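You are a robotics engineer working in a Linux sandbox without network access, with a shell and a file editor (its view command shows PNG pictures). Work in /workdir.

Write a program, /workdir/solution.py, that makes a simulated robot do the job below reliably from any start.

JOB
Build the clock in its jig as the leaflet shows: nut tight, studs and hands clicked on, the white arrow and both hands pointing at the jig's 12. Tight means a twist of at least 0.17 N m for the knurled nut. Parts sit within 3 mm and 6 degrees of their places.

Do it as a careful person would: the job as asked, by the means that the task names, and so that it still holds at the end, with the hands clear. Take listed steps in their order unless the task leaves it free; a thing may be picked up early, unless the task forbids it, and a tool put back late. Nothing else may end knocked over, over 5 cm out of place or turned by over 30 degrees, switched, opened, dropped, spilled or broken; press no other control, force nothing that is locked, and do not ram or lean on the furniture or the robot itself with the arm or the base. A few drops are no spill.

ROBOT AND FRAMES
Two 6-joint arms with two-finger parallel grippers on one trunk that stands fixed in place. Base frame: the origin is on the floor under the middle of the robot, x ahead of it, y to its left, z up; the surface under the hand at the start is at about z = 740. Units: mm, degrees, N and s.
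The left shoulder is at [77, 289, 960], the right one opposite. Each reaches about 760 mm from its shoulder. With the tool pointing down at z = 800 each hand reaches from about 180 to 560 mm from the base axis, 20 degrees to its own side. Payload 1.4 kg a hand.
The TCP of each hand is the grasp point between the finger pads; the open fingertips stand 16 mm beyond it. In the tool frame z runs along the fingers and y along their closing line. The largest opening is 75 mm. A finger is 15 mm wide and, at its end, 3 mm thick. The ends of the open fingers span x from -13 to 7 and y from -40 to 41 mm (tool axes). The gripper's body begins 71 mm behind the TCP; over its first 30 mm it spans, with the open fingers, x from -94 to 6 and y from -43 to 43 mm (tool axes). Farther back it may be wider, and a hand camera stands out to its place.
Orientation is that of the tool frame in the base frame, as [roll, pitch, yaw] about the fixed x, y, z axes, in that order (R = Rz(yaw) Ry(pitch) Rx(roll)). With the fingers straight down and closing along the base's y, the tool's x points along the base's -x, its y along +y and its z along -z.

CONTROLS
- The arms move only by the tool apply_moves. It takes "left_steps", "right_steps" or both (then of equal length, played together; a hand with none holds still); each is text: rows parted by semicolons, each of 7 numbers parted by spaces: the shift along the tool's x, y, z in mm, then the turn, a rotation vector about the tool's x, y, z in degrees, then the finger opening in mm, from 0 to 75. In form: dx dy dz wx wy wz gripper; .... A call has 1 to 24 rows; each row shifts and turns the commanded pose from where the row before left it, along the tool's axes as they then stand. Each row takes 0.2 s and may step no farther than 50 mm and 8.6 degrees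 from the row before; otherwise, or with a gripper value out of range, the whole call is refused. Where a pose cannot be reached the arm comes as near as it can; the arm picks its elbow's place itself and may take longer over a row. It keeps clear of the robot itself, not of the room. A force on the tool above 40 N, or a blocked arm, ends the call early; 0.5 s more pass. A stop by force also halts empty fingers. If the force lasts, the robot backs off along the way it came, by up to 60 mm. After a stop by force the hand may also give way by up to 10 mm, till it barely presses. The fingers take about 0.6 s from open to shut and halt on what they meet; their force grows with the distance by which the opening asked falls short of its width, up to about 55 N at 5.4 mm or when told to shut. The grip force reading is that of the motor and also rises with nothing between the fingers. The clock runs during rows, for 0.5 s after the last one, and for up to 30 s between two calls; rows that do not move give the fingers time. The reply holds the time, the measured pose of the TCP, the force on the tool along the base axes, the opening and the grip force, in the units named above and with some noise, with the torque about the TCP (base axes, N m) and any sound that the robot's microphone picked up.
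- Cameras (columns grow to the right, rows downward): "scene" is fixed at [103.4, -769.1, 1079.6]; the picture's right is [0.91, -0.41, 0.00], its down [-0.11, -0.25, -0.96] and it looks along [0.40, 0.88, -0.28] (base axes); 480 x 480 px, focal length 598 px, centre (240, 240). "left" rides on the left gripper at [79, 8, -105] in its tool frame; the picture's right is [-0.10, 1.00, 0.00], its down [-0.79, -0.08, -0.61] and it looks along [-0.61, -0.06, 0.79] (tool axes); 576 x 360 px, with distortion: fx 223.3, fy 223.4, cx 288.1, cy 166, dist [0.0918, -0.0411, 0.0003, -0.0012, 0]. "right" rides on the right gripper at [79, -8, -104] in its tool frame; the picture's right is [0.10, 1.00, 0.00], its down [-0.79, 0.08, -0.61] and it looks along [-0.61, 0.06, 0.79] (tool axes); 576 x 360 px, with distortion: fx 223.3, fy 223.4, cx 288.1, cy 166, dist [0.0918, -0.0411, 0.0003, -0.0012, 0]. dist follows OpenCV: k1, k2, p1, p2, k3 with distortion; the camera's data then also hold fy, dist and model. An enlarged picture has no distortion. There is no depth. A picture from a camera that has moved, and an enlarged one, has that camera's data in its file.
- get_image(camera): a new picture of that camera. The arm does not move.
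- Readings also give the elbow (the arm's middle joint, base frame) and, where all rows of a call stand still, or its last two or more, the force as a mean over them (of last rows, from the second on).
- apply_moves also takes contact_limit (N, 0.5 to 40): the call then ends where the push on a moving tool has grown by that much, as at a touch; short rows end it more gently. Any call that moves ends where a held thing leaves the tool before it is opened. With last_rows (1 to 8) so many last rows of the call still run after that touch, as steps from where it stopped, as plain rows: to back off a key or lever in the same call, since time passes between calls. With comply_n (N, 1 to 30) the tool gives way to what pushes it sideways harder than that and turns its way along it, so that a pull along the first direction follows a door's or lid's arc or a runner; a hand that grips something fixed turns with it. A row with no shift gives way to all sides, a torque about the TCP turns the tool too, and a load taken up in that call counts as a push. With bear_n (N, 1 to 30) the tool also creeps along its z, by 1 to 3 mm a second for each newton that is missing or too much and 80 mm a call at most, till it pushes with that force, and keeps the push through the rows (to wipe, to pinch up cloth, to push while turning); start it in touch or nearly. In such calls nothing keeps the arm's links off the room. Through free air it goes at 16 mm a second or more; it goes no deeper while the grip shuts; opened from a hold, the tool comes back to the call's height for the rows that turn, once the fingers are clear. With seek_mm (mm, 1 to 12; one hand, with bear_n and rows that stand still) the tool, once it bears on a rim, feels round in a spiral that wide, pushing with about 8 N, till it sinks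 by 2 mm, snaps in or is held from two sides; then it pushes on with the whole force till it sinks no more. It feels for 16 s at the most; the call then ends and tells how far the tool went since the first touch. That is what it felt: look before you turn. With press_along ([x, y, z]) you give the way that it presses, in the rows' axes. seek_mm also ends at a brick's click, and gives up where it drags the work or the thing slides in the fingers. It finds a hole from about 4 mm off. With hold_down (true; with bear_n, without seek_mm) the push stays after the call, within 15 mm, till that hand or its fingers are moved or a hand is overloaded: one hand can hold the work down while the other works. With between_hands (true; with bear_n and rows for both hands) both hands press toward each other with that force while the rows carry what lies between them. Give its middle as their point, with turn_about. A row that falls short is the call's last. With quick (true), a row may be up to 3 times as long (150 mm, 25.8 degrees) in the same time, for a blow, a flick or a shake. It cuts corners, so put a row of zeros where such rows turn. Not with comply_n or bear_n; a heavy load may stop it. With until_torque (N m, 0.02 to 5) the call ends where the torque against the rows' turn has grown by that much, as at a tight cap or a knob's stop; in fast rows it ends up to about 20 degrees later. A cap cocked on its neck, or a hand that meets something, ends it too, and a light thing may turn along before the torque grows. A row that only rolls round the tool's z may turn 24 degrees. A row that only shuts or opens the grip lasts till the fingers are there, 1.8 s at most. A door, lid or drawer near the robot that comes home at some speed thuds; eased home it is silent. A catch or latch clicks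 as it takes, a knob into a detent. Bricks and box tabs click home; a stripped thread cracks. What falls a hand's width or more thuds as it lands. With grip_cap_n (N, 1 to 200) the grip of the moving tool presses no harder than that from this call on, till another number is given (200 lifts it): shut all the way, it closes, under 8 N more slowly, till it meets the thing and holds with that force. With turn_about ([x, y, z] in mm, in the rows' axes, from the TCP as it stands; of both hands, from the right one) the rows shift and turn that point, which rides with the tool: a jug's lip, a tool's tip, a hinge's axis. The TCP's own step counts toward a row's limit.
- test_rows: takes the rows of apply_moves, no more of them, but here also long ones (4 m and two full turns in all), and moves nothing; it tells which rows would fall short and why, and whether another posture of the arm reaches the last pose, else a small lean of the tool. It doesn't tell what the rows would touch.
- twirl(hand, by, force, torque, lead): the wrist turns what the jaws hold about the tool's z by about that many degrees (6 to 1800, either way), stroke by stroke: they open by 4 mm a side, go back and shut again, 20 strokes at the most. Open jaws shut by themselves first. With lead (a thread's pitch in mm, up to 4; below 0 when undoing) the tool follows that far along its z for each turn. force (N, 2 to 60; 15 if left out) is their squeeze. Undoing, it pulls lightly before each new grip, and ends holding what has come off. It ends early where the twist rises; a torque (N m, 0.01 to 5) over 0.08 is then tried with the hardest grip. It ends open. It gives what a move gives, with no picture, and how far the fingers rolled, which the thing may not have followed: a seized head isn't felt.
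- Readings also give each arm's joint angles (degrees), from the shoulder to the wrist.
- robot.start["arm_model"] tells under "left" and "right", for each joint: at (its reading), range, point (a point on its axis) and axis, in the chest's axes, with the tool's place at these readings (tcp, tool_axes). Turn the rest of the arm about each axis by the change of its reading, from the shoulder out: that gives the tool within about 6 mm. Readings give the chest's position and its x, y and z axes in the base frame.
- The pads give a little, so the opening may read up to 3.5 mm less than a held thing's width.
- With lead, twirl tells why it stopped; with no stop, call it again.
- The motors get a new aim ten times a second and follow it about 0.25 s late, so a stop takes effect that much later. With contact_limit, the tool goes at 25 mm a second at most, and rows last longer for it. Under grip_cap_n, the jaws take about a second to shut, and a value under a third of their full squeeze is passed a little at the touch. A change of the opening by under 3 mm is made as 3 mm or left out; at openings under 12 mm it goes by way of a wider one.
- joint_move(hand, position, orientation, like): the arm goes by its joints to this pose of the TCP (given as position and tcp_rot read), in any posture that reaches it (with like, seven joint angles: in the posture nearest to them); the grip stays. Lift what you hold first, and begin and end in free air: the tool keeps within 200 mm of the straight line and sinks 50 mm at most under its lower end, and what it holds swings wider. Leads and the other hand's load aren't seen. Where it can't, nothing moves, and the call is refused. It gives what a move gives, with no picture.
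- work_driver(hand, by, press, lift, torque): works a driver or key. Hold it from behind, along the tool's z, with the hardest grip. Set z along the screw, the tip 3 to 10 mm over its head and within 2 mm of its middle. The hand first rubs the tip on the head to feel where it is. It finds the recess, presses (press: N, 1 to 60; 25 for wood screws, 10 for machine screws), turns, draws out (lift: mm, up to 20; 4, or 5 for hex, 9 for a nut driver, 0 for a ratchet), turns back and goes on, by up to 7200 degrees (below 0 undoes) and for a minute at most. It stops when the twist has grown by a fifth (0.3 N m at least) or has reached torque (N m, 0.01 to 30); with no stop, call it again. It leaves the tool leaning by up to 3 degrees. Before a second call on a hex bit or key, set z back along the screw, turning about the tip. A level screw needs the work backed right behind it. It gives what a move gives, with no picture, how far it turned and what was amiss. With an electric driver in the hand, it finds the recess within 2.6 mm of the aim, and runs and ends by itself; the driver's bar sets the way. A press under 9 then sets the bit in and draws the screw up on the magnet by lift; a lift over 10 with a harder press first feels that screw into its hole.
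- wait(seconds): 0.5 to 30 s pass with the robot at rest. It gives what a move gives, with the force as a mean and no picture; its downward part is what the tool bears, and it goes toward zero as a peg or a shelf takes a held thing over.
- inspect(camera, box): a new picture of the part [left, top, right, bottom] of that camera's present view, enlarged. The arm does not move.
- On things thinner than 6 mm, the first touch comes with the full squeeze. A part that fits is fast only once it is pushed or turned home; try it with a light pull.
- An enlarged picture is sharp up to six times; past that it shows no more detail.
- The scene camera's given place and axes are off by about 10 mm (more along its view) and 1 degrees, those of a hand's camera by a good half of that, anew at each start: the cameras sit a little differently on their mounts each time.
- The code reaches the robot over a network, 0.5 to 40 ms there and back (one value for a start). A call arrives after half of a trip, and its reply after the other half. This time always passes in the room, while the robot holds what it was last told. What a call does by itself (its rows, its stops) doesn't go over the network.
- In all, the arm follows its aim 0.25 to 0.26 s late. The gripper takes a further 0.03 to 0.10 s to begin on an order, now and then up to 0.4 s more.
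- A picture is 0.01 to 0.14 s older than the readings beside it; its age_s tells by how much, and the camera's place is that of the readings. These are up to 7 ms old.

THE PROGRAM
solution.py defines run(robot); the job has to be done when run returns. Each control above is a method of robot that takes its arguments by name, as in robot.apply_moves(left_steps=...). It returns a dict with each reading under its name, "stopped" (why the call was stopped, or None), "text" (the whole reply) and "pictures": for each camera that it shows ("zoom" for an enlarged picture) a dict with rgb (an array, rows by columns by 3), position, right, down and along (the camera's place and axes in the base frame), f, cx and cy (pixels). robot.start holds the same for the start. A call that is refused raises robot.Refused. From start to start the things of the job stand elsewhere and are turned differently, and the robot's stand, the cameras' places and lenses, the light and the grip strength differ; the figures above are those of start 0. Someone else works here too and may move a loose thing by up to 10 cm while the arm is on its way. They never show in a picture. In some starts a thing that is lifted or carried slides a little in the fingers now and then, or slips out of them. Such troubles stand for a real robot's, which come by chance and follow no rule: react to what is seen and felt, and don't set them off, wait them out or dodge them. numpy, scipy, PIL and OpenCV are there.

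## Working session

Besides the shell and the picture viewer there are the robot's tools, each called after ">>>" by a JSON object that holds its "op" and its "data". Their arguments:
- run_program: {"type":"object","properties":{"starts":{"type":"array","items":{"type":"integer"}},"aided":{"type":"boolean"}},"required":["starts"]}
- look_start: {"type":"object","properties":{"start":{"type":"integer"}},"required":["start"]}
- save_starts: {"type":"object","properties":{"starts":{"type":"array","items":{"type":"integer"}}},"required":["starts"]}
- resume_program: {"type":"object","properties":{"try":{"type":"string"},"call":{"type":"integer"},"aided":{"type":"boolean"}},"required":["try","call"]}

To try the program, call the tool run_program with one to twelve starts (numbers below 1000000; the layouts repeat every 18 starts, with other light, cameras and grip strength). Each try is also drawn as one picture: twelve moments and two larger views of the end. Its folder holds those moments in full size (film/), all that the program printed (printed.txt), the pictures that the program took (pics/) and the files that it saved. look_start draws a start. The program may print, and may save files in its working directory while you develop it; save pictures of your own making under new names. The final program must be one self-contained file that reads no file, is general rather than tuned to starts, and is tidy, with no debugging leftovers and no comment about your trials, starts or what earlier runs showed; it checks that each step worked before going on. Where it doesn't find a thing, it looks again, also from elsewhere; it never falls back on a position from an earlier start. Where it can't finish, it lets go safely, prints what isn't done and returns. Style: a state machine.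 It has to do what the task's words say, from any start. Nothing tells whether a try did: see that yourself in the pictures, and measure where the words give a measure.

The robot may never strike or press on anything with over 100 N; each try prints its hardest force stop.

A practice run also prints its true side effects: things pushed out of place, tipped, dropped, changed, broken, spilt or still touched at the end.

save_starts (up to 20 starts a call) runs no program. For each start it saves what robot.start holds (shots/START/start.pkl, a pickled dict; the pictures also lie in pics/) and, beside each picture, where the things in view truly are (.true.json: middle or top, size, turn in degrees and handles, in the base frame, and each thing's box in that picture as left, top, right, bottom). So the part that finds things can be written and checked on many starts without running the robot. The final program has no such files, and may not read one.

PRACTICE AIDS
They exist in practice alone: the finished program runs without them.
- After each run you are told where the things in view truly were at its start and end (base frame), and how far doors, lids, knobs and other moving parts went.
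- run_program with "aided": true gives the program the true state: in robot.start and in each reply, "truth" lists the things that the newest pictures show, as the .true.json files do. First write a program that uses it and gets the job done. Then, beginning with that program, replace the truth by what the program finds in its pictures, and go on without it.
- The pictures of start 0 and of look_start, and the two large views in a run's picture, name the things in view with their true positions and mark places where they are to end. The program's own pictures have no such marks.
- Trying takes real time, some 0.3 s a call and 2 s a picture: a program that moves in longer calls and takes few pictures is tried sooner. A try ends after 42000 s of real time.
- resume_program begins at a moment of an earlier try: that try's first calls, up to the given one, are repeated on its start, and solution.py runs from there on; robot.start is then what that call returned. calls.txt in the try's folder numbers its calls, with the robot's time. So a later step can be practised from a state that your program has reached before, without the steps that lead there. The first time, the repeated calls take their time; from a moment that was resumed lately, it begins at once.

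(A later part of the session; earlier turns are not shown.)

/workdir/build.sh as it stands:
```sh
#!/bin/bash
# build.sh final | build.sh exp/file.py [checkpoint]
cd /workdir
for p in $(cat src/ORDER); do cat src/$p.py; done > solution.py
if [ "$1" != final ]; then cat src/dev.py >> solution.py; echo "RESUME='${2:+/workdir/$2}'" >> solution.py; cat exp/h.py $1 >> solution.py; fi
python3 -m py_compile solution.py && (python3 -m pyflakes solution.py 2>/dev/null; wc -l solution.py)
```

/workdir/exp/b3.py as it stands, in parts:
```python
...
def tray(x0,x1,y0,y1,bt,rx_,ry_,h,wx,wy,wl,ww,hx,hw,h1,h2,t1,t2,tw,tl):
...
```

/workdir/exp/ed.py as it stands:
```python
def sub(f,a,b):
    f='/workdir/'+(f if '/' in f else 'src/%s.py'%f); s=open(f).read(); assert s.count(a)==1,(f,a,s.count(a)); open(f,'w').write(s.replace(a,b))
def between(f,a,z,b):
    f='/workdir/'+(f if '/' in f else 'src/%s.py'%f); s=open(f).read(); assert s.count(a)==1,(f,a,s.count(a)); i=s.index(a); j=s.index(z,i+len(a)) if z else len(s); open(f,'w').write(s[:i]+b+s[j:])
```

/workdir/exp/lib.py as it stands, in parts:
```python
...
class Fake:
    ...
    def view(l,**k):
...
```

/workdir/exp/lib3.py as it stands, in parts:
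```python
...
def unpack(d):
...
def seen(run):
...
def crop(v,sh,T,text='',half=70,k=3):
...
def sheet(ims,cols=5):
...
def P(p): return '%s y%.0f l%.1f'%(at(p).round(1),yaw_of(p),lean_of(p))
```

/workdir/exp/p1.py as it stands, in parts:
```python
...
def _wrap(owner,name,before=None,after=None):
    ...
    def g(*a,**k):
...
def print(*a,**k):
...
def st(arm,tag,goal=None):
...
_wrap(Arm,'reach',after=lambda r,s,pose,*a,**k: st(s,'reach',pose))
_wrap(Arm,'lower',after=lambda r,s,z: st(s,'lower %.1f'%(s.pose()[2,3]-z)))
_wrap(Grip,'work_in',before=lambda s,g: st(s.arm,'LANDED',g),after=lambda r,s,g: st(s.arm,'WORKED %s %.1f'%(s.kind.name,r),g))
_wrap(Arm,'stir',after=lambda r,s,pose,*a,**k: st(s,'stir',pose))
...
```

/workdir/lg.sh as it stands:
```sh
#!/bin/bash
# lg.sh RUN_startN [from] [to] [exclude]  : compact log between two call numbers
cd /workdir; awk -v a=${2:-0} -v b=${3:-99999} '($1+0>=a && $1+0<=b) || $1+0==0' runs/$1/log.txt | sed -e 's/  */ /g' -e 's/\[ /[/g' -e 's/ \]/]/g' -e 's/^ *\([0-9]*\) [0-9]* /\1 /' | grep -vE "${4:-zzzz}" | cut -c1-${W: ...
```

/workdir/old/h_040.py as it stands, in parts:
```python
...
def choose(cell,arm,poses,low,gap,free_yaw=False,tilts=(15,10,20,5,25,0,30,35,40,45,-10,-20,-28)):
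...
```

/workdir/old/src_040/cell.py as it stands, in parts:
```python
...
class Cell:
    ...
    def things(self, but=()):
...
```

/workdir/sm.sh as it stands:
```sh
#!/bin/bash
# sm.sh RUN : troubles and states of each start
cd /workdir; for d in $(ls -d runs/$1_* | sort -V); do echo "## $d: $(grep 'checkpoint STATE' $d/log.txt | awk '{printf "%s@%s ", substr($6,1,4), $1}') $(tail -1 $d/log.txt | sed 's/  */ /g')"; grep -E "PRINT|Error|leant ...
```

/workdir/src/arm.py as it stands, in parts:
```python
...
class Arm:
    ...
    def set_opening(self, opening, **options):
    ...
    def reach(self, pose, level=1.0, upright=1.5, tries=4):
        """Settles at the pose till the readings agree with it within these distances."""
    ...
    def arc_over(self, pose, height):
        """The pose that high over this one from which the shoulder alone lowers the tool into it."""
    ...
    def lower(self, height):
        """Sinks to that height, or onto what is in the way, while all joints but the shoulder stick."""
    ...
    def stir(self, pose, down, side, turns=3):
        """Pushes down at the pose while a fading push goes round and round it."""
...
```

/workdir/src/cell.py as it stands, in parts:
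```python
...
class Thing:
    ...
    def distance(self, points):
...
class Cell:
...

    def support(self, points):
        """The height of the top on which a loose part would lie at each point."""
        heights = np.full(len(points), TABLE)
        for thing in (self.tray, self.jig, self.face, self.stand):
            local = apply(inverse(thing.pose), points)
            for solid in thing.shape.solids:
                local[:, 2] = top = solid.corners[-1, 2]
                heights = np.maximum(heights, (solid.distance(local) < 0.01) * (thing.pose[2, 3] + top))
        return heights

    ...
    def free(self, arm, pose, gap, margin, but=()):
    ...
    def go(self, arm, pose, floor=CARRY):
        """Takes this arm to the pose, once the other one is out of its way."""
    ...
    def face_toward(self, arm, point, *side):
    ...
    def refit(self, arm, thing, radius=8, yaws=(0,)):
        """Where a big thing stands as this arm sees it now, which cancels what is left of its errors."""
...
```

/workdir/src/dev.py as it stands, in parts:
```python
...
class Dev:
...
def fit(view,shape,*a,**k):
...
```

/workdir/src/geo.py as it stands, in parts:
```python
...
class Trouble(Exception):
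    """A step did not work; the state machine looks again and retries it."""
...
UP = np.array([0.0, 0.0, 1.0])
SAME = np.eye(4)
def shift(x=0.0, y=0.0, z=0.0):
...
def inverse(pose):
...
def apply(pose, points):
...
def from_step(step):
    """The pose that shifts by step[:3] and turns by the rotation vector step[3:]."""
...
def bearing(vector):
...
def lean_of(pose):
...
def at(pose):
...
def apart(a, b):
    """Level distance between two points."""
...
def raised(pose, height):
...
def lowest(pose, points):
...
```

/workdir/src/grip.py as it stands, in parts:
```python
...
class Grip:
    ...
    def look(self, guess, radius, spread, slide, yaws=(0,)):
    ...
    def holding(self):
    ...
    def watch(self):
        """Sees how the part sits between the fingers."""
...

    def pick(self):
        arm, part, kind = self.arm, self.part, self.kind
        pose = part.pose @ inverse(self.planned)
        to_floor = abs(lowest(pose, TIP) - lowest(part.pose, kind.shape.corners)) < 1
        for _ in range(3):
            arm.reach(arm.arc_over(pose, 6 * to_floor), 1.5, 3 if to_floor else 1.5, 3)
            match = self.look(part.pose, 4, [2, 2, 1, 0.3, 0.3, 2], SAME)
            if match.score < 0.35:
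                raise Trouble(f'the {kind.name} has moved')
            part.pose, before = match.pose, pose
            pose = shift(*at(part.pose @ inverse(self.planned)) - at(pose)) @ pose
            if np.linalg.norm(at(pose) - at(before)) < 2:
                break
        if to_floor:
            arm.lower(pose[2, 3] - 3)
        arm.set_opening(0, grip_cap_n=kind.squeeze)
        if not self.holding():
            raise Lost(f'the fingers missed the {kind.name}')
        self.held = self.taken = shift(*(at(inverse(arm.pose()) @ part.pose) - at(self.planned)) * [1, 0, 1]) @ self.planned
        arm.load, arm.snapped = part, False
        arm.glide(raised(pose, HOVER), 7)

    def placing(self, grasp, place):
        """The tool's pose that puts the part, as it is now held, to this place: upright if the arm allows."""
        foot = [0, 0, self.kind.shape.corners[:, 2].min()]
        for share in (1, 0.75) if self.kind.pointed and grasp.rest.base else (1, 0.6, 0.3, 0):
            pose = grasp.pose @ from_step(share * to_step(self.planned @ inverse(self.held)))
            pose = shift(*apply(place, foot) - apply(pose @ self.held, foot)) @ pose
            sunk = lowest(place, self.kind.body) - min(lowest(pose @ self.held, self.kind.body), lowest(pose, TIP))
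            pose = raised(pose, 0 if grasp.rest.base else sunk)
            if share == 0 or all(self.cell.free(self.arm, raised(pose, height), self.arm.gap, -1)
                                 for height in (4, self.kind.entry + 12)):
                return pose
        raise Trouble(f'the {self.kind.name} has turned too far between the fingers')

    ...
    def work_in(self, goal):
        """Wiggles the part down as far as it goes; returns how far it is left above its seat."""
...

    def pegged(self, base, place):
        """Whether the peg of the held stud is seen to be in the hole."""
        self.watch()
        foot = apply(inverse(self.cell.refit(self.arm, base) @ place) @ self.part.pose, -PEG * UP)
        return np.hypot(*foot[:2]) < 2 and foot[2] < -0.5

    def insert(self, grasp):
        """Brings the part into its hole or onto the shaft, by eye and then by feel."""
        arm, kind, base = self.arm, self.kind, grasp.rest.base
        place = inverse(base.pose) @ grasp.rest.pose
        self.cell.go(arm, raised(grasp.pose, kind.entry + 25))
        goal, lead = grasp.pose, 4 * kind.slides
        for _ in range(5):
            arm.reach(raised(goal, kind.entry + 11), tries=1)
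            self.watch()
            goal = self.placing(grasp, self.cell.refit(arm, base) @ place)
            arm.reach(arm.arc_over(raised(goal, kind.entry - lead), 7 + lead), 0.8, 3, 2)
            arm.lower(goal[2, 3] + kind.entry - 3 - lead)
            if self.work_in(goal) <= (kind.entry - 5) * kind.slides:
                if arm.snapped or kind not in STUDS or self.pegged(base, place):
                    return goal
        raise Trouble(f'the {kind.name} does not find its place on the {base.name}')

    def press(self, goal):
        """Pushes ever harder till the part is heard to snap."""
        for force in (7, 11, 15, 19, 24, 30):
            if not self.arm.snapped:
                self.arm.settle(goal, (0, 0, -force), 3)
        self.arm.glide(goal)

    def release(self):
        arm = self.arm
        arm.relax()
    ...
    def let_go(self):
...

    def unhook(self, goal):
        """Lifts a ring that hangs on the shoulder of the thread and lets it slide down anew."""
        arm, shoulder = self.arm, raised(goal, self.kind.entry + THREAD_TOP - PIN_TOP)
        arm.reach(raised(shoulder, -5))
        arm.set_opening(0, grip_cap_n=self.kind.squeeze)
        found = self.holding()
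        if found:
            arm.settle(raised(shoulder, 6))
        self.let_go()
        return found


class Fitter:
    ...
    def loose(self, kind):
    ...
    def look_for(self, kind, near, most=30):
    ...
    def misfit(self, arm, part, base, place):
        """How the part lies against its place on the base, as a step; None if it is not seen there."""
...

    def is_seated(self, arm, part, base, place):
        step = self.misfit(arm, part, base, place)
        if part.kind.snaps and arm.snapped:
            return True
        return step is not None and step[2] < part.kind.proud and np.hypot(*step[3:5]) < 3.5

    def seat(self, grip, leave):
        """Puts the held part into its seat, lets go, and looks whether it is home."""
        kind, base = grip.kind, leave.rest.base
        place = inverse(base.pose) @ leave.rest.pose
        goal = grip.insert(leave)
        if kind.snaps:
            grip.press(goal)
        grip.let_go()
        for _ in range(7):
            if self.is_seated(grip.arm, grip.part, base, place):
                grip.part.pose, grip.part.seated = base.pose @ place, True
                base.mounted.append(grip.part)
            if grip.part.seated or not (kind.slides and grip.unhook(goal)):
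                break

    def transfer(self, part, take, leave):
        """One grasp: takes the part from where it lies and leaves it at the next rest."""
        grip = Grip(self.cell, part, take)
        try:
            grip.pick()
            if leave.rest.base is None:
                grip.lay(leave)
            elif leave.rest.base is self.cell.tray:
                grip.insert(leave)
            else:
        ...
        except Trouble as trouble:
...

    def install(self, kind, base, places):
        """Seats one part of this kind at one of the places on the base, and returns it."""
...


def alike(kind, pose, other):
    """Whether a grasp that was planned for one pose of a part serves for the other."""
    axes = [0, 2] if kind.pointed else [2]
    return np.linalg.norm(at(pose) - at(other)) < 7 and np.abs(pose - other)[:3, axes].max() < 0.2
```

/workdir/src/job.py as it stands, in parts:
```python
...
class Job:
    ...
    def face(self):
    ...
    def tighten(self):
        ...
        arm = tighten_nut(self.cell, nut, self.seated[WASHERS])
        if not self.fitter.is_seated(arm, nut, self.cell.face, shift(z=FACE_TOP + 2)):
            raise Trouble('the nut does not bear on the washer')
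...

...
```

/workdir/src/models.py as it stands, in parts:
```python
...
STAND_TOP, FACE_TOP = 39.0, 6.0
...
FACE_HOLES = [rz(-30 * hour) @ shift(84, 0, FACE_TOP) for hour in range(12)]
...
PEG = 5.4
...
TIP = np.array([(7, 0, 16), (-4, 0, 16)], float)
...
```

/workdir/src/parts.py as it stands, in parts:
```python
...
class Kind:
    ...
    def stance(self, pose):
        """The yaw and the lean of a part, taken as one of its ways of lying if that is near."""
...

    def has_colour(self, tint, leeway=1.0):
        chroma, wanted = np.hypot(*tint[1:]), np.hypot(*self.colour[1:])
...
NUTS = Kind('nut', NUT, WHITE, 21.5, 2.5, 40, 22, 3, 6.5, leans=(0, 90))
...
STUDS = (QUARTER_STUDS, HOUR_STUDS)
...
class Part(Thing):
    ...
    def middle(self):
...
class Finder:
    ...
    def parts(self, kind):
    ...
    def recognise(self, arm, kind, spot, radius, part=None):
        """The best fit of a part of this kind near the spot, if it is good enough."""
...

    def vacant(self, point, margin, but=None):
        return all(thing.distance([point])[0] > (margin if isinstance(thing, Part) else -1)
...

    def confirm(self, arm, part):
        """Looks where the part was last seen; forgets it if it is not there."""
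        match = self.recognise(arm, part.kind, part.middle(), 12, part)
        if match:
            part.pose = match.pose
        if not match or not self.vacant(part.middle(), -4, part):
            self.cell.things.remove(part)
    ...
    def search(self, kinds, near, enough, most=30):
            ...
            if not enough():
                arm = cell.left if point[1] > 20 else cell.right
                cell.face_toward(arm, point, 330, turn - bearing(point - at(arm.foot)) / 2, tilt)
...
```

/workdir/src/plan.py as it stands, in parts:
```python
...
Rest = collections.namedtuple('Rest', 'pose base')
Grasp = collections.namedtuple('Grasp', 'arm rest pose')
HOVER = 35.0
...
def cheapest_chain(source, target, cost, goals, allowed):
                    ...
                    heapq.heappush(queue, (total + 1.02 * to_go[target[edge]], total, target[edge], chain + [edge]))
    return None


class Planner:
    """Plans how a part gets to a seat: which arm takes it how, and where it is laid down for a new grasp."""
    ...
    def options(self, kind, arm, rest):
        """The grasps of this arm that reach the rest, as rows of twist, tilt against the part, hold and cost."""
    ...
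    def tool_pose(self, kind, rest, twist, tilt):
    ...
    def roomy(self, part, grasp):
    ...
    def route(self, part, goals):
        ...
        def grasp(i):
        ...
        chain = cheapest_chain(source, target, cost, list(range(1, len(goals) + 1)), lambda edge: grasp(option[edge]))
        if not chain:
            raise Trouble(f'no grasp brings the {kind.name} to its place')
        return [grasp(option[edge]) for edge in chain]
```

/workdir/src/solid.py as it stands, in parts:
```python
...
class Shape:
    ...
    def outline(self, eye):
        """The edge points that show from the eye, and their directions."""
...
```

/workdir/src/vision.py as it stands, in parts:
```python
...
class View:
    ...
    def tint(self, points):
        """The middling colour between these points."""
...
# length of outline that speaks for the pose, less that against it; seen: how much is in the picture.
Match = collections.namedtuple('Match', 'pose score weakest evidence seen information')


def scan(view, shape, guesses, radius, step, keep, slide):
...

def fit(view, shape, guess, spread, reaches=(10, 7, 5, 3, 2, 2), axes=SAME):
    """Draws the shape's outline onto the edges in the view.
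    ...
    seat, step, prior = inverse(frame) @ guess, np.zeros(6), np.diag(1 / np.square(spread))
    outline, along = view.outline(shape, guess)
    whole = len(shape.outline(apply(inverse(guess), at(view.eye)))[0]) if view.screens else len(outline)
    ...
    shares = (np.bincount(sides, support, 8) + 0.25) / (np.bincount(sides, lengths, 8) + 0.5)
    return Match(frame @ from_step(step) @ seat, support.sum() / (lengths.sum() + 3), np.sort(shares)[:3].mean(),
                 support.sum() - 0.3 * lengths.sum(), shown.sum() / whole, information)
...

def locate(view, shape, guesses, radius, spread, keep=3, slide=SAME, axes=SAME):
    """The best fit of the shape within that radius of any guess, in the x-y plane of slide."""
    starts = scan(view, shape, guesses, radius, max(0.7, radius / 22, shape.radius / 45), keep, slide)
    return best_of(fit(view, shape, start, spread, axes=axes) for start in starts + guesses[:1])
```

```bash
cd /workdir; ./sm.sh 049; W=210 ./lg.sh 049_start0 0 9999 "reach|settle|stir|opening|lower|see |MISFIT|recognise.*True" | cut -c1-230 | head -150
```

```text
## runs/049_start0: QUAR@859 HOUR@902 HOUR@1407  1716 2776 END real 2682 cpu 103
1150 1891 PRINT Trying again: the hour stud does not find its place on the tray.
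1200 1995 PRINT Trying again: the fingers missed the hour stud.
1384 2300 PRINT HOUR_STUDS: no grasp brings the hour stud to its place.
1707 2758 PRINT HOUR_STUDS: no grasp brings the hour stud to its place.
1716 2776 PRINT Not done: not all hour studs are clicked on; the hour hand is not clicked on; the minute hand is not clicked on; t
859 resuming (np.float64(0.7784461702946763), '/workdir/runs/048_start0/ck_859.pkl')
859 == checkpoint STATE QUARTER_STUDS real 1078 cpu 1
859 == checkpoint install quarter stud real 1078 cpu 1
859 ROUTE quarter stud [328.8 -73.5 765.] y4 l90.0 r@[329. -74. 765.] h23 t10 > r@[455. -90. 757.] h-30 t10 > l@[455. -90. 757.] h-30 t50 > l@[582. 143. 788.] h90 t-40 face
865 ROUTE quarter stud [321.9 -76.6 761.7] y45 l40.0 l@[322. -77. 762.] h45 t-10 > l@[582. 143. 788.] h-20 t30 face
872 ROUTE quarter stud [320.9 -77.9 762.3] y42 l60.1 l@[321. -78. 762.] h42 t-25 > l@[582. 143. 788.] h-20 t35 face
885 held vs plan [0.6 -0.1 0.3] [0.1 0.5 -0.]
889 LANDED l [0.6 -0.3 3.8] F [-0.9 0.9 3.1] gap 14.4
891 WORKED quarter stud 0.0 l [0.2 -0.5 -0.2] F [0.2 -0.4 1.] gap 14.4
892 held vs plan [0.5 -0.1 0.1] [0. 1.1 -0.]
893 PEGGED True [0.9 -0.2 -4.8]
896 >> apply_moves heard: snap
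902 == checkpoint STATE HOUR_STUDS real 1193 cpu 5
902 == checkpoint install hour stud real 1193 cpu 5
902 ROUTE hour stud [366.2 -119.7 757.1] y0 l0.0 l@[366. -120. 757.] h-50 t15 > l@[425. 98. 788.] h-30 t15 face
914 held vs plan [-0.1 -0.1 2.2] [-0. -1.9 -0.1]
917 LANDED l [-1.8 0.7 2.5] F [-1.3 0.3 2.] gap 10.3
918 WORKED hour stud 0.0 l [0.9 -1.6 -1.4] F [-1.7 0.8 1.] gap 10.3
919 held vs plan [0.1 -0.2 2.1] [0. 2.1 -0.]
920 PEGGED True [-0.2 1.2 -6.1]
923 >> apply_moves heard: snap
929 == checkpoint install hour stud real 1251 cpu 7
929 ROUTE hour stud [365.4 -207.3 756.9] y-0 l0.0 r@[365. -207. 757.] h20 t20 > r@[455. 69. 788.] h40 t20 face
943 held vs plan [-1.5 0.1 0.5] [0.1 -0.3 -0.]
947 LANDED r [0.6 0.7 6.6] F [1.6 1.2 0.3] gap 10.4
948 WORKED hour stud 0.0 r [1.5 1. 0.2] F [-1.1 -0.5 -1.] gap 10.6
949 held vs plan [-0.7 0.1 -0.6] [0. 2.1 0.1]
950 PEGGED True [-0.8 -0.1 -4.8]
953 >> apply_moves heard: snap
959 == checkpoint install hour stud real 1323 cpu 8
959 ROUTE hour stud [321.6 -163. 757.] y-0 l0.0 l@[322. -163. 757.] h-60 t15 > l@[539. 213. 788.] h-10 t15 face
976 held vs plan [-0.7 -0.2 0.9] [-0. -2.9 -0.]
979 LANDED l [-0.7 0.7 2.7] F [-3.8 -0.4 0.7] gap 10.6
981 WORKED hour stud 0.0 l [2. -0.5 2.7] F [-1.2 -0.5 4.5] gap 10.6
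982 held vs plan [-0.3 -0. 0.7] [-0.1 3.9 -0.]
983 PEGGED True [1.8 -0.3 -1.5]
995 == checkpoint install hour stud real 1430 cpu 10
995 ROUTE hour stud [409.5 -163.5 756.9] y-0 l0.0 l@[409. -164. 757.] h-50 t25 > l@[571. 99. 788.] h-20 t25 face
1012 held vs plan [-1.7 -0.1 0.7] [-0.1 0.2 -0.]
1016 LANDED l [-0. -0.4 2.9] F [-3.3 1.2 1.6] gap 10.4
1018 WORKED hour stud 0.0 l [0.2 -0.6 -1.1] F [0.8 -0.8 2.1] gap 10.6
1019 held vs plan [-1.4 -0.3 -0.2] [-0. 2.7 -0.]
1020 PEGGED True [0.9 -0.4 -5.]
1022 >> apply_moves heard: snap
1028 == checkpoint install hour stud real 1531 cpu 12
1028 ROUTE hour stud [393.2 12.2 745.9] y158 l90.0 r@[393. 12. 746.] h158 t-10 > r@[455. -75. 755.] h-30 t-10 > l@[455. -75. 755.] h-30 t50 > l@[425. 184. 788.] h60 t-40 face
1047 held vs plan [-2.3 0. 3.6] [-0.1 -1.7 0.]
1053 ROUTE hour stud [453.6 -74.1 755.4] y-17 l90.0 l@[454. -74. 755.] h-30 t50 > l@[425. 184. 788.] h60 t-40 face
1061 recognise hour stud False 0.73/0.55/1.00 [454. -75.8 755.3] y152 l90.0
1075 ROUTE hour stud [267.9 -111.2 745.9] y-13 l90.0 l@[268. -111. 746.] h-15 t-5 > l@[350. 90. 746.] h-120 t-5 > r@[350. 90. 746.] h60 t45 > r@[323. -120. 757.] h90 t-35 tray > l@[323. -120. 757.] h-60 t10 tra
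1090 held vs plan [0.2 0.2 3.6] [-0. 3.4 0.]
1096 ROUTE hour stud [349.1 91.6 745.9] y62 l90.0 r@[349. 92. 746.] h58 t45 > r@[323. -120. 757.] h90 t-35 tray > l@[323. -120. 757.] h-60 t10 tray > l@[425. 184. 788.] h-20 t10 face
1113 held vs plan [1. -0.1 0.1] [0.1 0.6 -0.1]
1116 LANDED r [-0.3 0.1 4.3] F [-1.5 0.6 3.7] gap 10.3
1118 WORKED hour stud 4.3 r [-0.3 0.4 4.3] F [0.1 0.7 3.3] gap 10.3
1120 held vs plan [0.9 -0.2 -0.1] [0.1 -0.2 -0.]
1124 LANDED r [0.4 -0.4 6.6] F [-1.2 -0.7 1.1] gap 10.3
1126 WORKED hour stud 4.5 r [-0.1 0.5 4.4] F [-0.9 -0.7 1.9] gap 10.3
1128 held vs plan [1. -0.2 -0.5] [0. -1.4 -0.]
1132 LANDED r [-0.2 0. 4.7] F [-1.2 0.6 3.2] gap 10.3
1134 WORKED hour stud 4.7 r [-0.6 0.5 4.7] F [-0.5 0.4 2.1] gap 10.3
1136 held vs plan [0.6 -0.1 -0.2] [-0. -2.3 -0.]
1140 LANDED r [-0.6 -0.1 4.1] F [-1.4 -1.2 3.4] gap 10.3
1142 WORKED hour stud 4.1 r [0. 0.2 4.2] F [0.2 2.1 3.6] gap 10.3
1144 held vs plan [0.9 -0.2 -0.8] [-0. -2.8 0.]
1148 LANDED r [0.2 0.5 5.] F [0.4 1.9 2.4] gap 10.3
1150 WORKED hour stud 4.8 r [-0.7 0.6 4.9] F [1.3 0.7 2.1] gap 10.3
1150 PRINT Trying again: the hour stud does not find its place on the tray.
1154 held vs plan [0.2 -0.1 -0.2] [0. -4.7 0.]
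1160 ROUTE hour stud [351.6 93.4 748.5] y46 l90.5 r@[352. 93. 749.] h59 t45 > r@[324. -120. 757.] h-30 t-35 tray > l@[324. -120. 757.] h-60 t10 tray > l@[425. 184. 788.] h-20 t10 face
1176 held vs plan [1.1 -0.1 -0.] [0. -0.4 -0.]
1179 LANDED r [-0.9 0.6 2.5] F [0.9 -0.4 2.6] gap 10.4
1181 WORKED hour stud 0.0 r [-0.5 0.3 2.4] F [-1. -1.1 1.] gap 10.4
1182 held vs plan [0.9 -0.1 0.] [-0. -0.6 -0.]
1183 PEGGED True [-0.1 -0.2 -2.6]
1187 ROUTE hour stud [322.2 -117.2 762.2] y148 l0.0 l@[322. -117. 762.] h-62 t10 > l@[425. 184. 788.] h-20 t10 face
1200 PRINT Trying again: the fingers missed the hour stud.
1204 ROUTE hour stud [324.5 -117.6 757.3] y-0 l0.0 l@[324. -118. 757.] h-10 t10 > l@[425. 184. 788.] h-20 t10 face
1219 held vs plan [-1.1 0. 0.4] [-0.1 -1.9 -0.]
1223 LANDED l [-0.9 0.6 3.1] F [-1. 0.3 0.2] gap 10.6
1225 WORKED hour stud 0.0 l [-0.4 0.2 2.8] F [0. -0.7 3.3] gap 10.6
1226 held vs plan [-1.1 -0.1 0.3] [-0. -2. 0.]
1227 PEGGED True [0.9 -0.3 -2.]
1240 recognise hour stud False 0.39/0.28/1.00 [434.7 178.6 792.7] y-10 l0.7
1245 ROUTE hour stud [433.8 181.1 793.5] y147 l90.0 l@[434. 181. 794.] h-30 t10 > l@[350. 90. 746.] h-120 t10 > r@[350. 90. 746.] h60 t45 > r@[322. -73. 757.] h110 t-35 tray > l@[322. -73. 757.] h-60 t10 tray >
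1257 held vs plan [1.2 0.2 2.2] [0. 4.9 0.]
1263 ROUTE hour stud [348.5 90.6 747.] y60 l90.0 r@[348. 91. 747.] h59 t45 > r@[322. -73. 757.] h110 t-35 tray > l@[322. -73. 757.] h-60 t10 tray > l@[424. 185. 788.] h-20 t10 face
1281 held vs plan [0.1 0. 1.7] [0. -1.9 -0.]
1284 LANDED r [-0.4 1.4 3.] F [-0.6 -3.5 1.3] gap 10.3
1285 WORKED hour stud 0.0 r [1. 0.4 1.6] F [-0.3 0.6 1.1] gap 10.3
1286 held vs plan [0.2 -0. 1.5] [0.1 -2. 0.]
1287 PEGGED True [0.2 0.5 -3.4]
1291 ROUTE hour stud [325.5 -76.4 762.4] y-73 l0.0 l@[326. -76. 762.] h-53 t10 > l@[424. 185. 788.] h-20 t10 face
1309 held vs plan [-0.1 -0.1 0.6] [-0.1 -1.5 -0.]
1312 LANDED l [-1.3 -0.5 2.4] F [0.1 -0.1 1.] gap 10.6
1314 WORKED hour stud 0.0 l [0.8 -1.7 -1.2] F [1.4 -0.1 0.3] gap 10.6
1315 held vs plan [-0. -0. 0.3] [-0. -1.4 -0.]
1316 PEGGED True [-1.5 -0.2 -6.1]
1320 >> apply_moves heard: snap
1326 == checkpoint install hour stud real 2214 cpu 34
1326 ROUTE hour stud [453.9 -75.2 754.9] y-28 l90.0 l@[454. -75. 755.] h-29 t50 > l@[455. 215. 788.] h70 t-40 face
1330 recognise hour stud False 0.75/0.50/0.93 [454.2 -76. 755.7] y-34 l90.0
1350 ROUTE hour stud [449.6 -185.6 755.] y-11 l90.0 l@[450. -186. 755.] h-3 t50 > l@[455. 215. 788.] h70 t-40 face
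1358 recognise hour stud False 0.83/0.71/0.76 [448.9 -186.3 755.8] y168 l89.9
1377 ROUTE hour stud [385. -42.1 754.2] y1 l0.0 l@[385. -42. 754.] h-49 t10 > l@[455. 215. 788.] h-10 t10 face
1384 PRINT HOUR_STUDS: no grasp brings the hour stud to its place.
1407 == checkpoint STATE HOUR_STUDS real 2306 cpu 49
1407 == checkpoint install hour stud real 2306 cpu 49
1407 ROUTE hour stud [449.6 -185.8 754.9] y-6 l90.0 l@[450. -186. 755.] h-5 t50 > l@[456. 216. 788.] h70 t-40 face
1411 recognise hour stud False 0.72/0.33/0.80 [450.8 -185.5 756.1] y164 l90.0
1449 ROUTE hour stud [449.9 -185.2 755.] y-7 l90.0 l@[450. -185. 755.] h-5 t50 > l@[456. 216. 788.] h70 t-40 face
1456 recognise hour stud False 0.80/0.60/0.78 [450.2 -185.4 755.6] y176 l90.0
1477 ROUTE hour stud [449.5 -185.3 754.8] y-5 l90.0 l@[450. -185. 755.] h-5 t50 > l@[456. 216. 788.] h70 t-40 face
1484 recognise hour stud False 0.81/0.67/0.74 [451. -185. 755.6] y173 l90.0
1502 ROUTE hour stud [449.6 -185.3 754.9] y-7 l90.0 l@[450. -185. 755.] h-5 t50 > l@[456. 216. 788.] h70 t-40 face
1509 recognise hour stud False 0.80/0.59/0.78 [450.6 -185.8 755.7] y174 l90.0
1529 ROUTE hour stud [449.3 -184.4 755.] y-11 l90.0 l@[449. -184. 755.] h-6 t50 > l@[456. 216. 788.] h70 t-40 face
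1536 recognise hour stud False 0.80/0.59/0.78 [450.8 -185.4 755.8] y178 l90.0
1557 ROUTE hour stud [449.4 -185.7 755.] y-6 l90.0 l@[449. -186. 755.] h-3 t50 > l@[456. 216. 788.] h70 t-40 face
1564 recognise hour stud False 0.79/0.53/0.80 [449.7 -184.9 755.9] y164 l90.0
1583 ROUTE hour stud [449.4 -185.6 754.9] y-8 l90.0 l@[449. -186. 755.] h-5 t50 > l@[456. 216. 788.] h70 t-40 face
1590 recognise hour stud False 0.79/0.60/0.76 [450.8 -185.4 755.8] y173 l90.0
1609 ROUTE hour stud [453.5 -75.2 755.] y152 l90.0 l@[453. -75. 755.] h-25 t50 > l@[456. 216. 788.] h70 t-40 face
1616 recognise hour stud False 0.66/0.43/0.96 [453.7 -74.5 755.8] y119 l90.0
1636 ROUTE hour stud [453.5 -75.7 755.5] y144 l90.0 l@[454. -76. 755.] h-29 t50 > l@[456. 216. 788.] h70 t-40 face
1644 recognise hour stud False 0.71/0.52/1.00 [454.1 -75. 755.8] y150 l90.0
1658 ROUTE hour stud [453.6 -75.3 754.8] y-26 l90.0 l@[454. -75. 755.] h-29 t50 > l@[456. 216. 788.] h70 t-40 face
1665 recognise hour stud False 0.74/0.52/0.93 [454.1 -75.2 755.8] y-31 l90.0
1683 ROUTE hour stud [453.8 -75.1 754.4] y-27 l90.0 l@[454. -75. 754.] h-30 t50 > l@[456. 216. 788.] h70 t-40 face
1690 recognise hour stud False 0.73/0.54/1.00 [453.8 -75.6 755.7] y-63 l90.0
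1699 ROUTE hour stud [386.5 -44.4 754.2] y1 l0.0 l@[387. -44. 754.] h-49 t10 > l@[456. 216. 788.] h-10 t10 face
1707 PRINT HOUR_STUDS: no grasp brings the hour stud to its place.
1716 PRINT Not done: not all hour studs are clicked on; the hour hand is not clicked on; the minute hand is not clicked on; the finished clock has not passed its check.
1716 END real 2682 cpu 103
```

```bash
cd /workdir && ./lg.sh 049_start0 976 995 | cut -c1-130; ls runs/049_start0/o | awk -F'[a-zA-Z]' '$1>=1590 && $1<=1640' | tr '\n' ' '; cat > exp/r2.py <<'E'
exec(open('/workdir/exp/lib3.py').read())
S=seen(sys.argv[1]); ims=[]
for c in map(int,sys.argv[3:]):
    c=min((k for k in S if S[k][1] not in('FACE','TRAY','JIG')),key=lambda k:abs(k-c+.1)); who,n,pose,score,d=S[c]; v=unpack(d); sh=globals()[n]
    ims.append(crop(v,sh,pose,'%s %.2f %s'%(who[:4],score,v.tint(apply(pose,sh.solids[0].corners)).round())))
sheet(ims,int(sys.argv[2]))
E
python3 exp/r2.py 049_start0 6 982 995 1226 1240 1245 1187 1061 1330 1358 1411 1608 1635 1657 1376 1384 1699 1707 1053
```

```text
976 see look HOUR_STUD 0.57/0.49 [539.4 213. 801.3] yaw 49.7 lean 2.4
976 held vs plan [-0.7 -0.2 0.9] [-0. -2.9 -0.]
977 see refit FACE 0.88/0.33 [497.8 141.9 782.8] yaw -0.1 lean 0.0
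978 reach l [-0.2 -0.1 2.4] F [-2. 0.4 0.1] gap 10.6
979 lower 0.3 l [538.4 215.5 812.5] F [-3.8 -0.4 0.7] gap 10.6
979 LANDED l [-0.7 0.7 2.7] F [-3.8 -0.4 0.7] gap 10.6
980 settle work_in [0 0 0] l [1.9 -1.2 6.] F [2.5 -0.9 1.9] gap 10.6
981 stir l [2. -0.5 1.] F [-1.2 -0.5 4.5] gap 10.6
981 WORKED hour stud 0.0 l [2. -0.5 2.7] F [-1.2 -0.5 4.5] gap 10.6
982 see look HOUR_STUD 0.55/0.40 [541.8 214.6 791.4] yaw 50.2 lean 6.4
982 held vs plan [-0.3 -0. 0.7] [-0.1 3.9 -0.]
983 see refit FACE 0.88/0.30 [497.6 140.9 781.6] yaw -0.4 lean 0.1
983 PEGGED True [1.8 -0.3 -1.5]
984 settle press [0 0 -7] l [2. -0.6 1.3] F [3.3 -0.9 6.7] gap 10.6
985 settle press [0 0 -11] l [2. -0.1 0.5] F [2.2 -0.1 12.] gap 10.6
986 settle press [0 0 -15] l [1.4 0.1 -0.6] F [-0.4 -0.4 14.6] gap 10.6
987 settle press [0 0 -19] l [1. -0.9 -2.1] F [-0.1 -0.8 18.1] gap 10.6
988 settle press [0 0 -24] l [-0.1 -0.9 -4.7] F [1.6 -0.6 21.7] gap 10.6
989 settle press [0 0 -30] l [-2.7 -0.3 -8.7] F [-2.7 0.3 26.7] gap 10.6
992 opening 26 l [541. 215.4 814.3] F [0.65 -0.58 0.41] gap 25.6
994 see refit FACE 0.83/0.32 [498.3 141.9 783.8] yaw -0.4 lean 0.1
995 see misfit HOUR_STUD 0.72/0.98 [540.9 214.5 790.5] yaw 59.4 lean 0.1
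995 MISFIT hour stud [0.1 0.02 0.67 -0. 0. -0.26]
995 == checkpoint install hour stud real 1430 cpu 10
995 ROUTE hour stud [409.5 -163.5 756.9] y-0 l0.0 l@[409. -164. 757.] h-50 t25 > l@[571. 99. 788.] h-20 t25 face
1590rec.jpg 1602rec.jpg 1616rec.jpg 1624rec.jpg 
```

View /workdir/view/a.png

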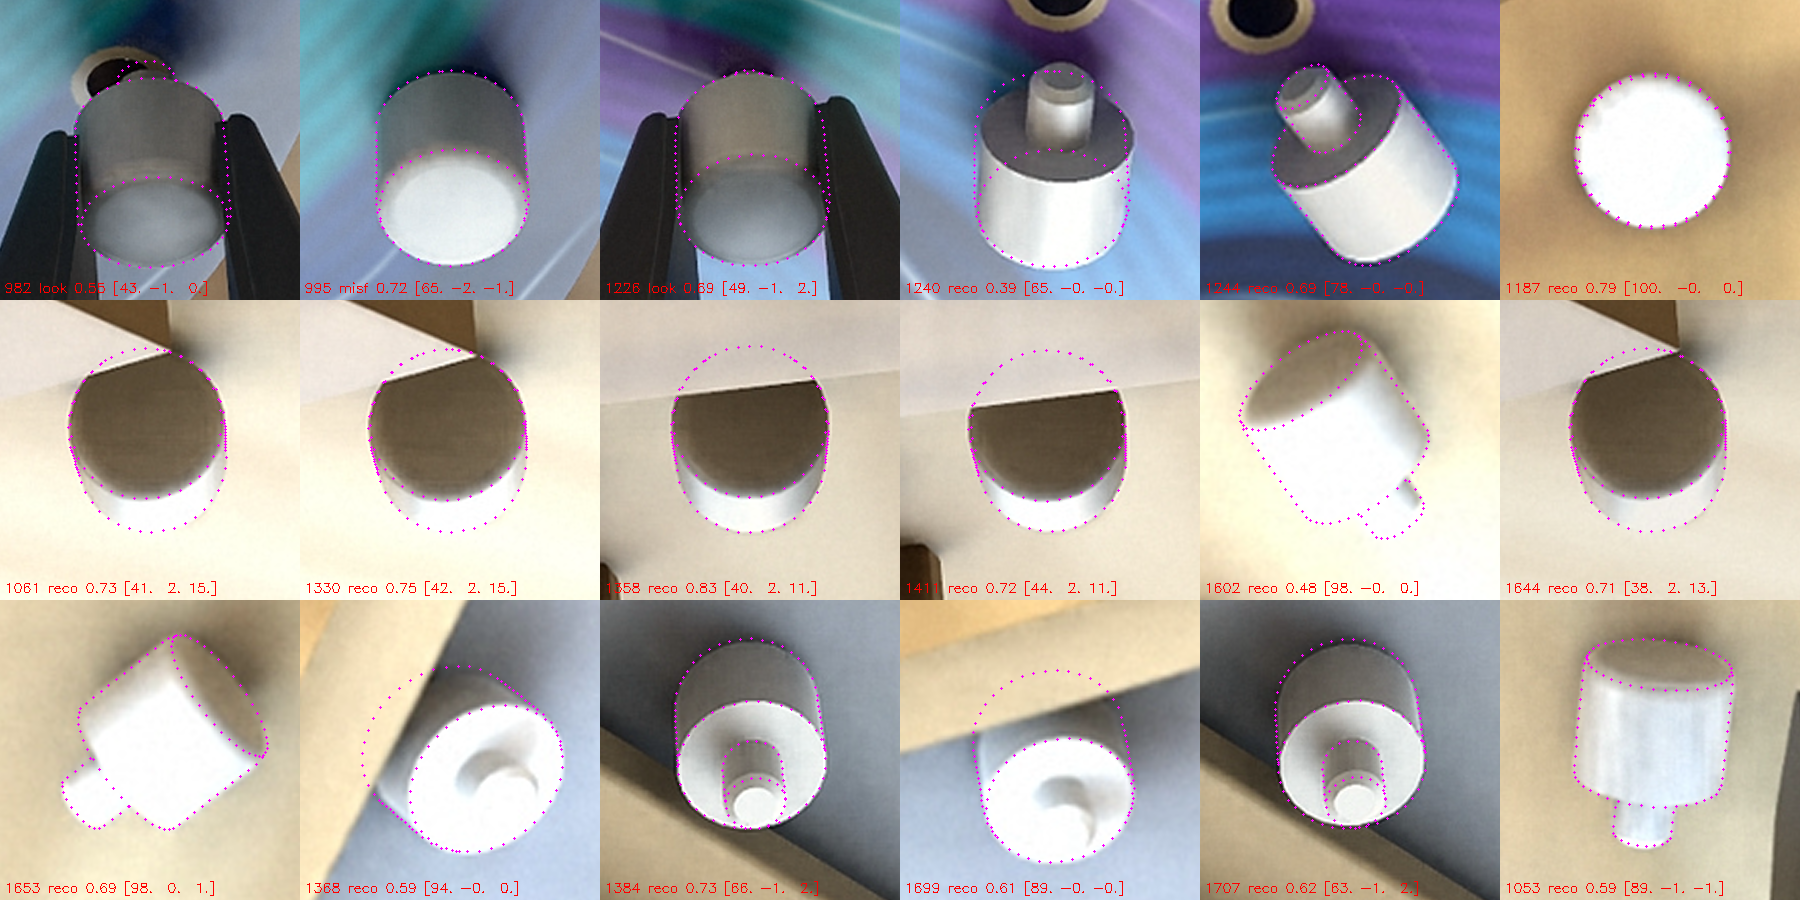

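```bash
cd /workdir && python3 - <<'E'
exec(open('exp/ed.py').read())
between('vision','def fit(view, shape, guess','    outline, along = view.outline(shape, guess)','''def fit(view, shape, guess, spread, reaches=(10, 7, 5, 3, 2, 2), belief=None):
    """Draws the shape's outline onto the edges in the view, beginning at the guess.

    spread: how far the shape may lie from the guess, or else from the belief and along its axes.
    """
    frame = shift(*at(guess)) if belief is None else belief
    step = np.r_[apply(inverse(frame), at(guess)), 0, 0, 0]
    seat = inverse(frame @ from_step(step)) @ guess
    glare = np.r_[(at(guess) - at(view.eye)) @ frame[:3, :3], 0, 0, 0] * GLARE / shape.radius
    prior = np.linalg.inv(np.diag(np.square(spread)) + np.outer(glare, glare))
''')
sub('vision',"    return Match(frame @ from_step(step) @ seat, support.sum() / (lengths.sum() + 3), np.sort(shares)[:3].mean(),",
"    pose = frame @ from_step(np.square(spread) * (prior @ step)) @ seat\n    return Match(pose, support.sum() / (lengths.sum() + 3), np.sort(shares)[:3].mean(),")
sub('vision',"Match = collections.namedtuple('Match', 'pose score weakest evidence seen information')\n","Match = collections.namedtuple('Match', 'pose score weakest evidence seen information')\nGLARE = 0.25                # a thing may look this much bigger or smaller without being nearer or farther\n")
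sub('vision',"keep=3, slide=SAME, axes=SAME):","keep=3, slide=SAME, belief=None):")
sub('vision',"spread, axes=axes)","spread, belief=belief)")
# examination
between('parts','    def confirm(self, arm, part):','        if match:\n            part.pose','''    def examine(self, arm, part):
        """Looks closely where the part was last seen, steeply if it lay on its side; forgets it if it is gone."""
        turn, tilt = self.sides[0][0] / 2, -10 if part.kind.stance(part.pose)[1] % 180 else 10
        self.cell.face_toward(arm, part.middle(), 210, turn, tilt)
        match = self.recognise(arm, part.kind, part.middle(), 18, part)
''')
between('grip','    def pick(self):','        if to_floor:\n','''    def pick(self):
        arm, part, kind = self.arm, self.part, self.kind
        pose = part.pose @ inverse(self.planned)
        to_floor = abs(lowest(pose, TIP) - lowest(part.pose, kind.shape.corners)) < 1
        arm.opening = kind.opening
        self.cell.go(arm, raised(pose, HOVER))
        arm.reach(raised(pose, 22), tries=1)
        pose = self.follow(pose, 8)
        for _ in range(3):
            arm.reach(arm.arc_over(pose, 6 * to_floor), 1.5, 3 if to_floor else 1.5, 3)
            before, pose = pose, self.follow(pose, 4)
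            if np.linalg.norm(at(pose) - at(before)) < 2:
                break
''')
sub('grip','    def pick(self):','''    def follow(self, pose, radius):
        """Sees where the part lies now, and shifts the pose of the tool along with it."""
        match = self.look(self.part.pose, radius, [radius / 2, radius / 2, 1, 0.3, 0.3, 1], SAME)
        if match.score < 0.4 or match.weakest < 0.15:
            raise Trouble(f'the {self.kind.name} has moved')
        moved = shift(*at(match.pose) - at(self.part.pose))
        self.part.pose = moved @ self.part.pose
        return moved @ pose

    def pick(self):''')
between('grip','    def pegged(self','    def press(self','''    def pegged(self, base, place):
        """Whether the peg of the held stud is seen to be in the hole."""
        self.watch()
        stud = inverse(self.cell.refit(self.arm, base) @ place) @ self.part.pose
        foot = apply(stud, -PEG * UP)
        return np.hypot(*foot[:2]) < 2 and (foot[2] < -3 or lowest(stud, self.kind.body) < 1.5)

    def insert(self, grasp):
        """Brings the part into its hole or onto the shaft, by eye and then by feel."""
        arm, kind, base = self.arm, self.kind, grasp.rest.base
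        place = inverse(base.pose) @ grasp.rest.pose
        self.cell.go(arm, raised(grasp.pose, kind.entry + 25))
        goal, lead = grasp.pose, 4 * kind.slides
        for _ in range(5):
            arm.reach(raised(goal, kind.entry + 11), tries=1)
            self.watch()
            goal = self.placing(grasp, self.cell.refit(arm, base) @ place)
            arm.reach(arm.arc_over(raised(goal, kind.entry - lead), 7 + lead), 0.8, 3, 2)
            if kind in STUDS:
                arm.lower(goal[2, 3] - 2)
                for side in (2.5, 4, 0):
                    if arm.snapped or self.pegged(base, place):
                        return goal
                    if side:
                        arm.stir(raised(goal, 2), 2, side)
            else:
                arm.lower(goal[2, 3] + kind.entry - 3 - lead)
                if self.work_in(goal) <= (kind.entry - 5) * kind.slides:
                    return goal
        raise Trouble(f'the {kind.name} does not find its place on the {base.name}')

''')
sub('grip',"""self.cell.free(self.arm, raised(pose, height), self.arm.gap, -1)
                                 for height in (4, self.kind.entry + 12)):""","""self.cell.free(self.arm, raised(pose, height), self.arm.gap, 0)
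                                 for height in (2.5, self.kind.entry + 12)):""")
sub('grip','''    def unhook(self''','''    def press_again(self, goal):
        """Takes hold of a part that is in place but was not heard to snap, and presses it home."""
        self.arm.reach(raised(goal, 2))
        self.arm.set_opening(0, grip_cap_n=self.kind.squeeze)
        if self.holding():
            self.press(goal)
        self.let_go()

    def unhook(self''')
between('grip','    def is_seated(self','    def transfer(self','''    def seat(self, grip, leave):
        """Puts the held part into its seat, lets go, and looks whether it is home."""
        arm, part, kind, base = grip.arm, grip.part, grip.kind, leave.rest.base
        place = inverse(base.pose) @ leave.rest.pose
        goal = grip.insert(leave)
        if kind.snaps:
            grip.press(goal)
        grip.let_go()
        for attempt in range(3 if kind.snaps else 7):
            step = self.misfit(arm, part, base, place)
            if arm.snapped if kind.snaps and attempt < 2 else kind.is_home(step):
                part.pose, part.seated = base.pose @ place, True
                return base.mounted.append(part)
            if kind.snaps and step is not None and attempt < 2:
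                grip.press_again(goal)
            elif not (kind.slides and grip.unhook(goal)):
                break

''')
sub('parts','    def has_colour(','''    def is_home(self, step):
        return step is not None and step[2] < self.proud and np.hypot(*step[3:5]) < 3.5

    def has_colour(''')
sub('job',"if not self.fitter.is_seated(arm, nut, self.cell.face, shift(z=FACE_TOP + 2)):","if not NUTS.is_home(self.fitter.misfit(arm, nut, self.cell.face, shift(z=FACE_TOP + 2))):")
between('grip','    def install(self','def alike(','''    def choose(self, kind, near):
        """The most promising loose part of this kind."""
        if not self.loose(kind):
            self.look_for(kind, near)
        if not self.loose(kind):
            raise Trouble(f'no loose {kind.name} is to be seen')
        return max(self.loose(kind), key=lambda part: part.score - lean_of(part.pose) / 300)

    def next_grasp(self, part, goals):
        """Plans the next grasp, and looks closely whether the part lies as the plan takes it to."""
        for _ in range(3):
            route, expected = self.planner.route(part, goals), part.pose
            if not self.finder.examine(route[0].arm if route else self.cell.nearer(part.middle()), part):
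                return []
            if alike(part.kind, part.pose, expected):
                break
        return self.planner.route(part, goals)[:2]

    def install(self, kind, base, places):
        """Seats one part of this kind at one of the places on the base, and returns it."""
        part = self.choose(kind, at(self.cell.tray.pose))
        for _ in range(14):
            grasps = self.next_grasp(part, [Rest(base.pose @ place, base) for place in places])
            if grasps:
                self.transfer(part, *grasps)
                if part.seated:
                    return part
            else:
                part.score -= 0.5
                self.look_for(kind, part.middle(), 0 if part in self.cell.things else 3)
                part = self.choose(kind, part.middle())
        raise Trouble(f'no grasp brings a {kind.name} to its place')


''')
between('grip','def alike(',None,'''def alike(kind, pose, other):
    """Whether two sightings of a part agree on how it lies."""
    return np.abs(pose - other)[:3, [0, 2] if kind.pointed else [2]].max() < 0.3
''')
sub('plan','''        if not chain:
            raise Trouble(f'no grasp brings the {kind.name} to its place')
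''','')
sub('plan',"    return None\n\n\nclass Planner","    return []\n\n\nclass Planner")
sub('cell','    def support(self','''    def nearer(self, point):
        return self.left if point[1] > 20 else self.right

    def support(self''')
sub('parts',"arm = cell.left if point[1] > 20 else cell.right","arm = cell.nearer(point)")
E
cat > exp/ck.py <<'E'
# offline: load a checkpoint with the current sources
exec(open('/workdir/exp/lib3.py').read())
class _R:
    class Refused(Exception): pass
def load(path):
    class U(pickle.Unpickler):
        def persistent_load(s,k): return _R if k=='robot' else globals()[k]
    return U(open('/workdir/runs/'+path+'.pkl','rb')).load()
def G(g):
    t=np.degrees(np.arcsin(np.clip(-g.pose[2,0],-1,1)))
    return '%s@%s h%.0f t%.0f %s'%(g.arm.side[0],at(g.rest.pose).round(),bearing(-g.pose[:,0]),t,g.rest.base.name if g.rest.base else '')
E
cat > exp/r3.py <<'E'
exec(open('/workdir/exp/ck.py').read())
j=load('049_start0/ck_1407'); c=j.cell; S=seen('049_start0')
for t in c.things: print(t.name,P(t.pose))
p=[t for t in c.things if isinstance(t,Part) and lean_of(t.pose)>170][0]
t0=time.time(); R=j.fitter.planner.route(p,[Rest(c.face.pose@FACE_HOLES[h],c.face) for h in (2,4,8)]); print(time.time()-t0,[G(g) for g in R])
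pl=j.fitter.planner; rest=Rest(p.pose,None)
for a in c.arms:
    o=pl.options(p.kind,a,rest); ok=[(r[0],r[1]) for r in o if pl.roomy(p,Grasp(a,rest,pl.tool_pose(p.kind,rest,r[0],r[1])))]
    print(len(o),len(ok),ok[:10])
print(apply(inverse(c.tray.pose),p.middle()))
E
python3 exp/r3.py
```

```text
jig [499.1 140.9 740. ] y0 l0.0
face [497.2 143.1 782. ] y-0 l0.0
leaflet [702.6 134.8 740. ] y-9 l0.0
stand [481.8 478.  740. ] y-8 l0.0
tray [ 367.2 -141.6  740. ] y-0 l0.0
movement [498.6 141.4 762. ] y-0 l0.0
hour hand [ 469.4 -218.4  757. ] y-0 l0.0
minute hand [ 468.9 -271.6  757.2] y-0 l0.0
quarter stud [496.8  59.1 788. ] y-90 l0.0
gasket [498.6 141.4 778. ] y-0 l0.0
washer [497.2 143.1 788. ] y0 l0.0
quarter stud [497.7 227.1 788. ] y90 l0.0
hour stud [539.6 215.6 788. ] y60 l0.0
hour stud [454.9  70.5 788. ] y-120 l0.0
hour stud [569.8 100.7 788. ] y-30 l0.0
quarter stud [413.2 143.5 788. ] y180 l0.0
hour stud [424.3 101.4 788. ] y-150 l0.0
nut [497.2 143.1 790. ] y0 l0.0
quarter stud [581.2 142.6 788. ] y-0 l0.0
hour stud [387.6 -35.2 750.7] y-179 l180.0
hour stud [424.7 185.4 788. ] y150 l0.0
hour stud [453.5 -75.2 755. ] y152 l90.0
hour stud [ 449.6 -185.8  754.9] y-6 l90.0
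hour stud [387.8 -34.6 751. ] y-179 l179.9
2.1709814071655273 []
366 0 []
400 0 []
[ 19.6  106.59   4.44]
```

```bash
cd /workdir && python3 - <<'E'
exec(open('exp/ed.py').read())
between('parts','    def vacant(self','    def examine','''    def vacant(self, point, margin):
        return all(thing.distance([point])[0] > (margin if isinstance(thing, Part) else -1)
                   for thing in self.cell.things)

''')
sub('parts',"        if not match or not self.vacant(part.middle(), -4, part):","        if not match or sum(apart(other.middle(), part.middle()) < 8 for other in self.parts(part.kind)) > 1:")
sub('exp/r3.py',"t0=time.time(); R","c.things.pop()\nt0=time.time(); R")
sub('exp/r3.py',"for t in c.things: print(t.name,P(t.pose))\n","")
sub('exp/p1.py',"_wrap(Arm,'lower',after=lambda r,s,z: st(s,'lower %.1f'%(s.pose()[2,3]-z)))","""_wrap(Grip,'placing',after=lambda r,s,*a: setattr(Dev,'goal',r))
_wrap(Arm,'lower',after=lambda r,s,z: st(s,'LOWER %.1f'%(s.pose()[2,3]-z),Dev.goal if s.load else None))""")
sub('exp/p1.py',"before=lambda s,g: st(s.arm,'LANDED',g),","")
E
python3 exp/r3.py; ./build.sh exp/p1.py runs/049; head -5 runs/049_start0/calls.txt; grep -n "^1028\|^ *1028" runs/049_start0/calls.txt
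```

```text
2.0630505084991455 ['r@[388. -35. 751.] h81 t40 ', 'r@[500. -90. 755.] h120 t-35 ', 'r@[500. -90. 755.] h120 t10 ', 'r@[500. -90. 755.] h-30 t10 ', 'l@[500. -90. 755.] h-30 t50 ', 'l@[456. 216. 788.] h70 t-40 face']
366 1 [(np.float64(270.0), np.float64(-150.0))]
400 19 [(np.float64(80.0), np.float64(-175.0)), (np.float64(80.0), np.float64(-170.0)), (np.float64(80.0), np.float64(-165.0)), (np.float64(80.0), np.float64(-160.0)), (np.float64(80.0), np.float64(-155.0)), (np.float64(80.0), np.float64(-150.0)), (np.float64(80.0), np.float64(-145.0)), (np.float64(80.0), np.float64(-140.0)), (np.float64(90.0), np.float64(170.0)), (np.float64(90.0), np.float64(175.0))]
[ 19.6  106.59   4.44]
2135 solution.py
1 0.8 s joint_move
2 1.5 s joint_move
3 4.7 s apply_moves
4 5.4 s joint_move
5 7.9 s apply_moves
1028:1028 1630.0 s inspect
```

```bash
cd /workdir && ./build.sh exp/p1.py runs/048
```

```text
2135 solution.py
```

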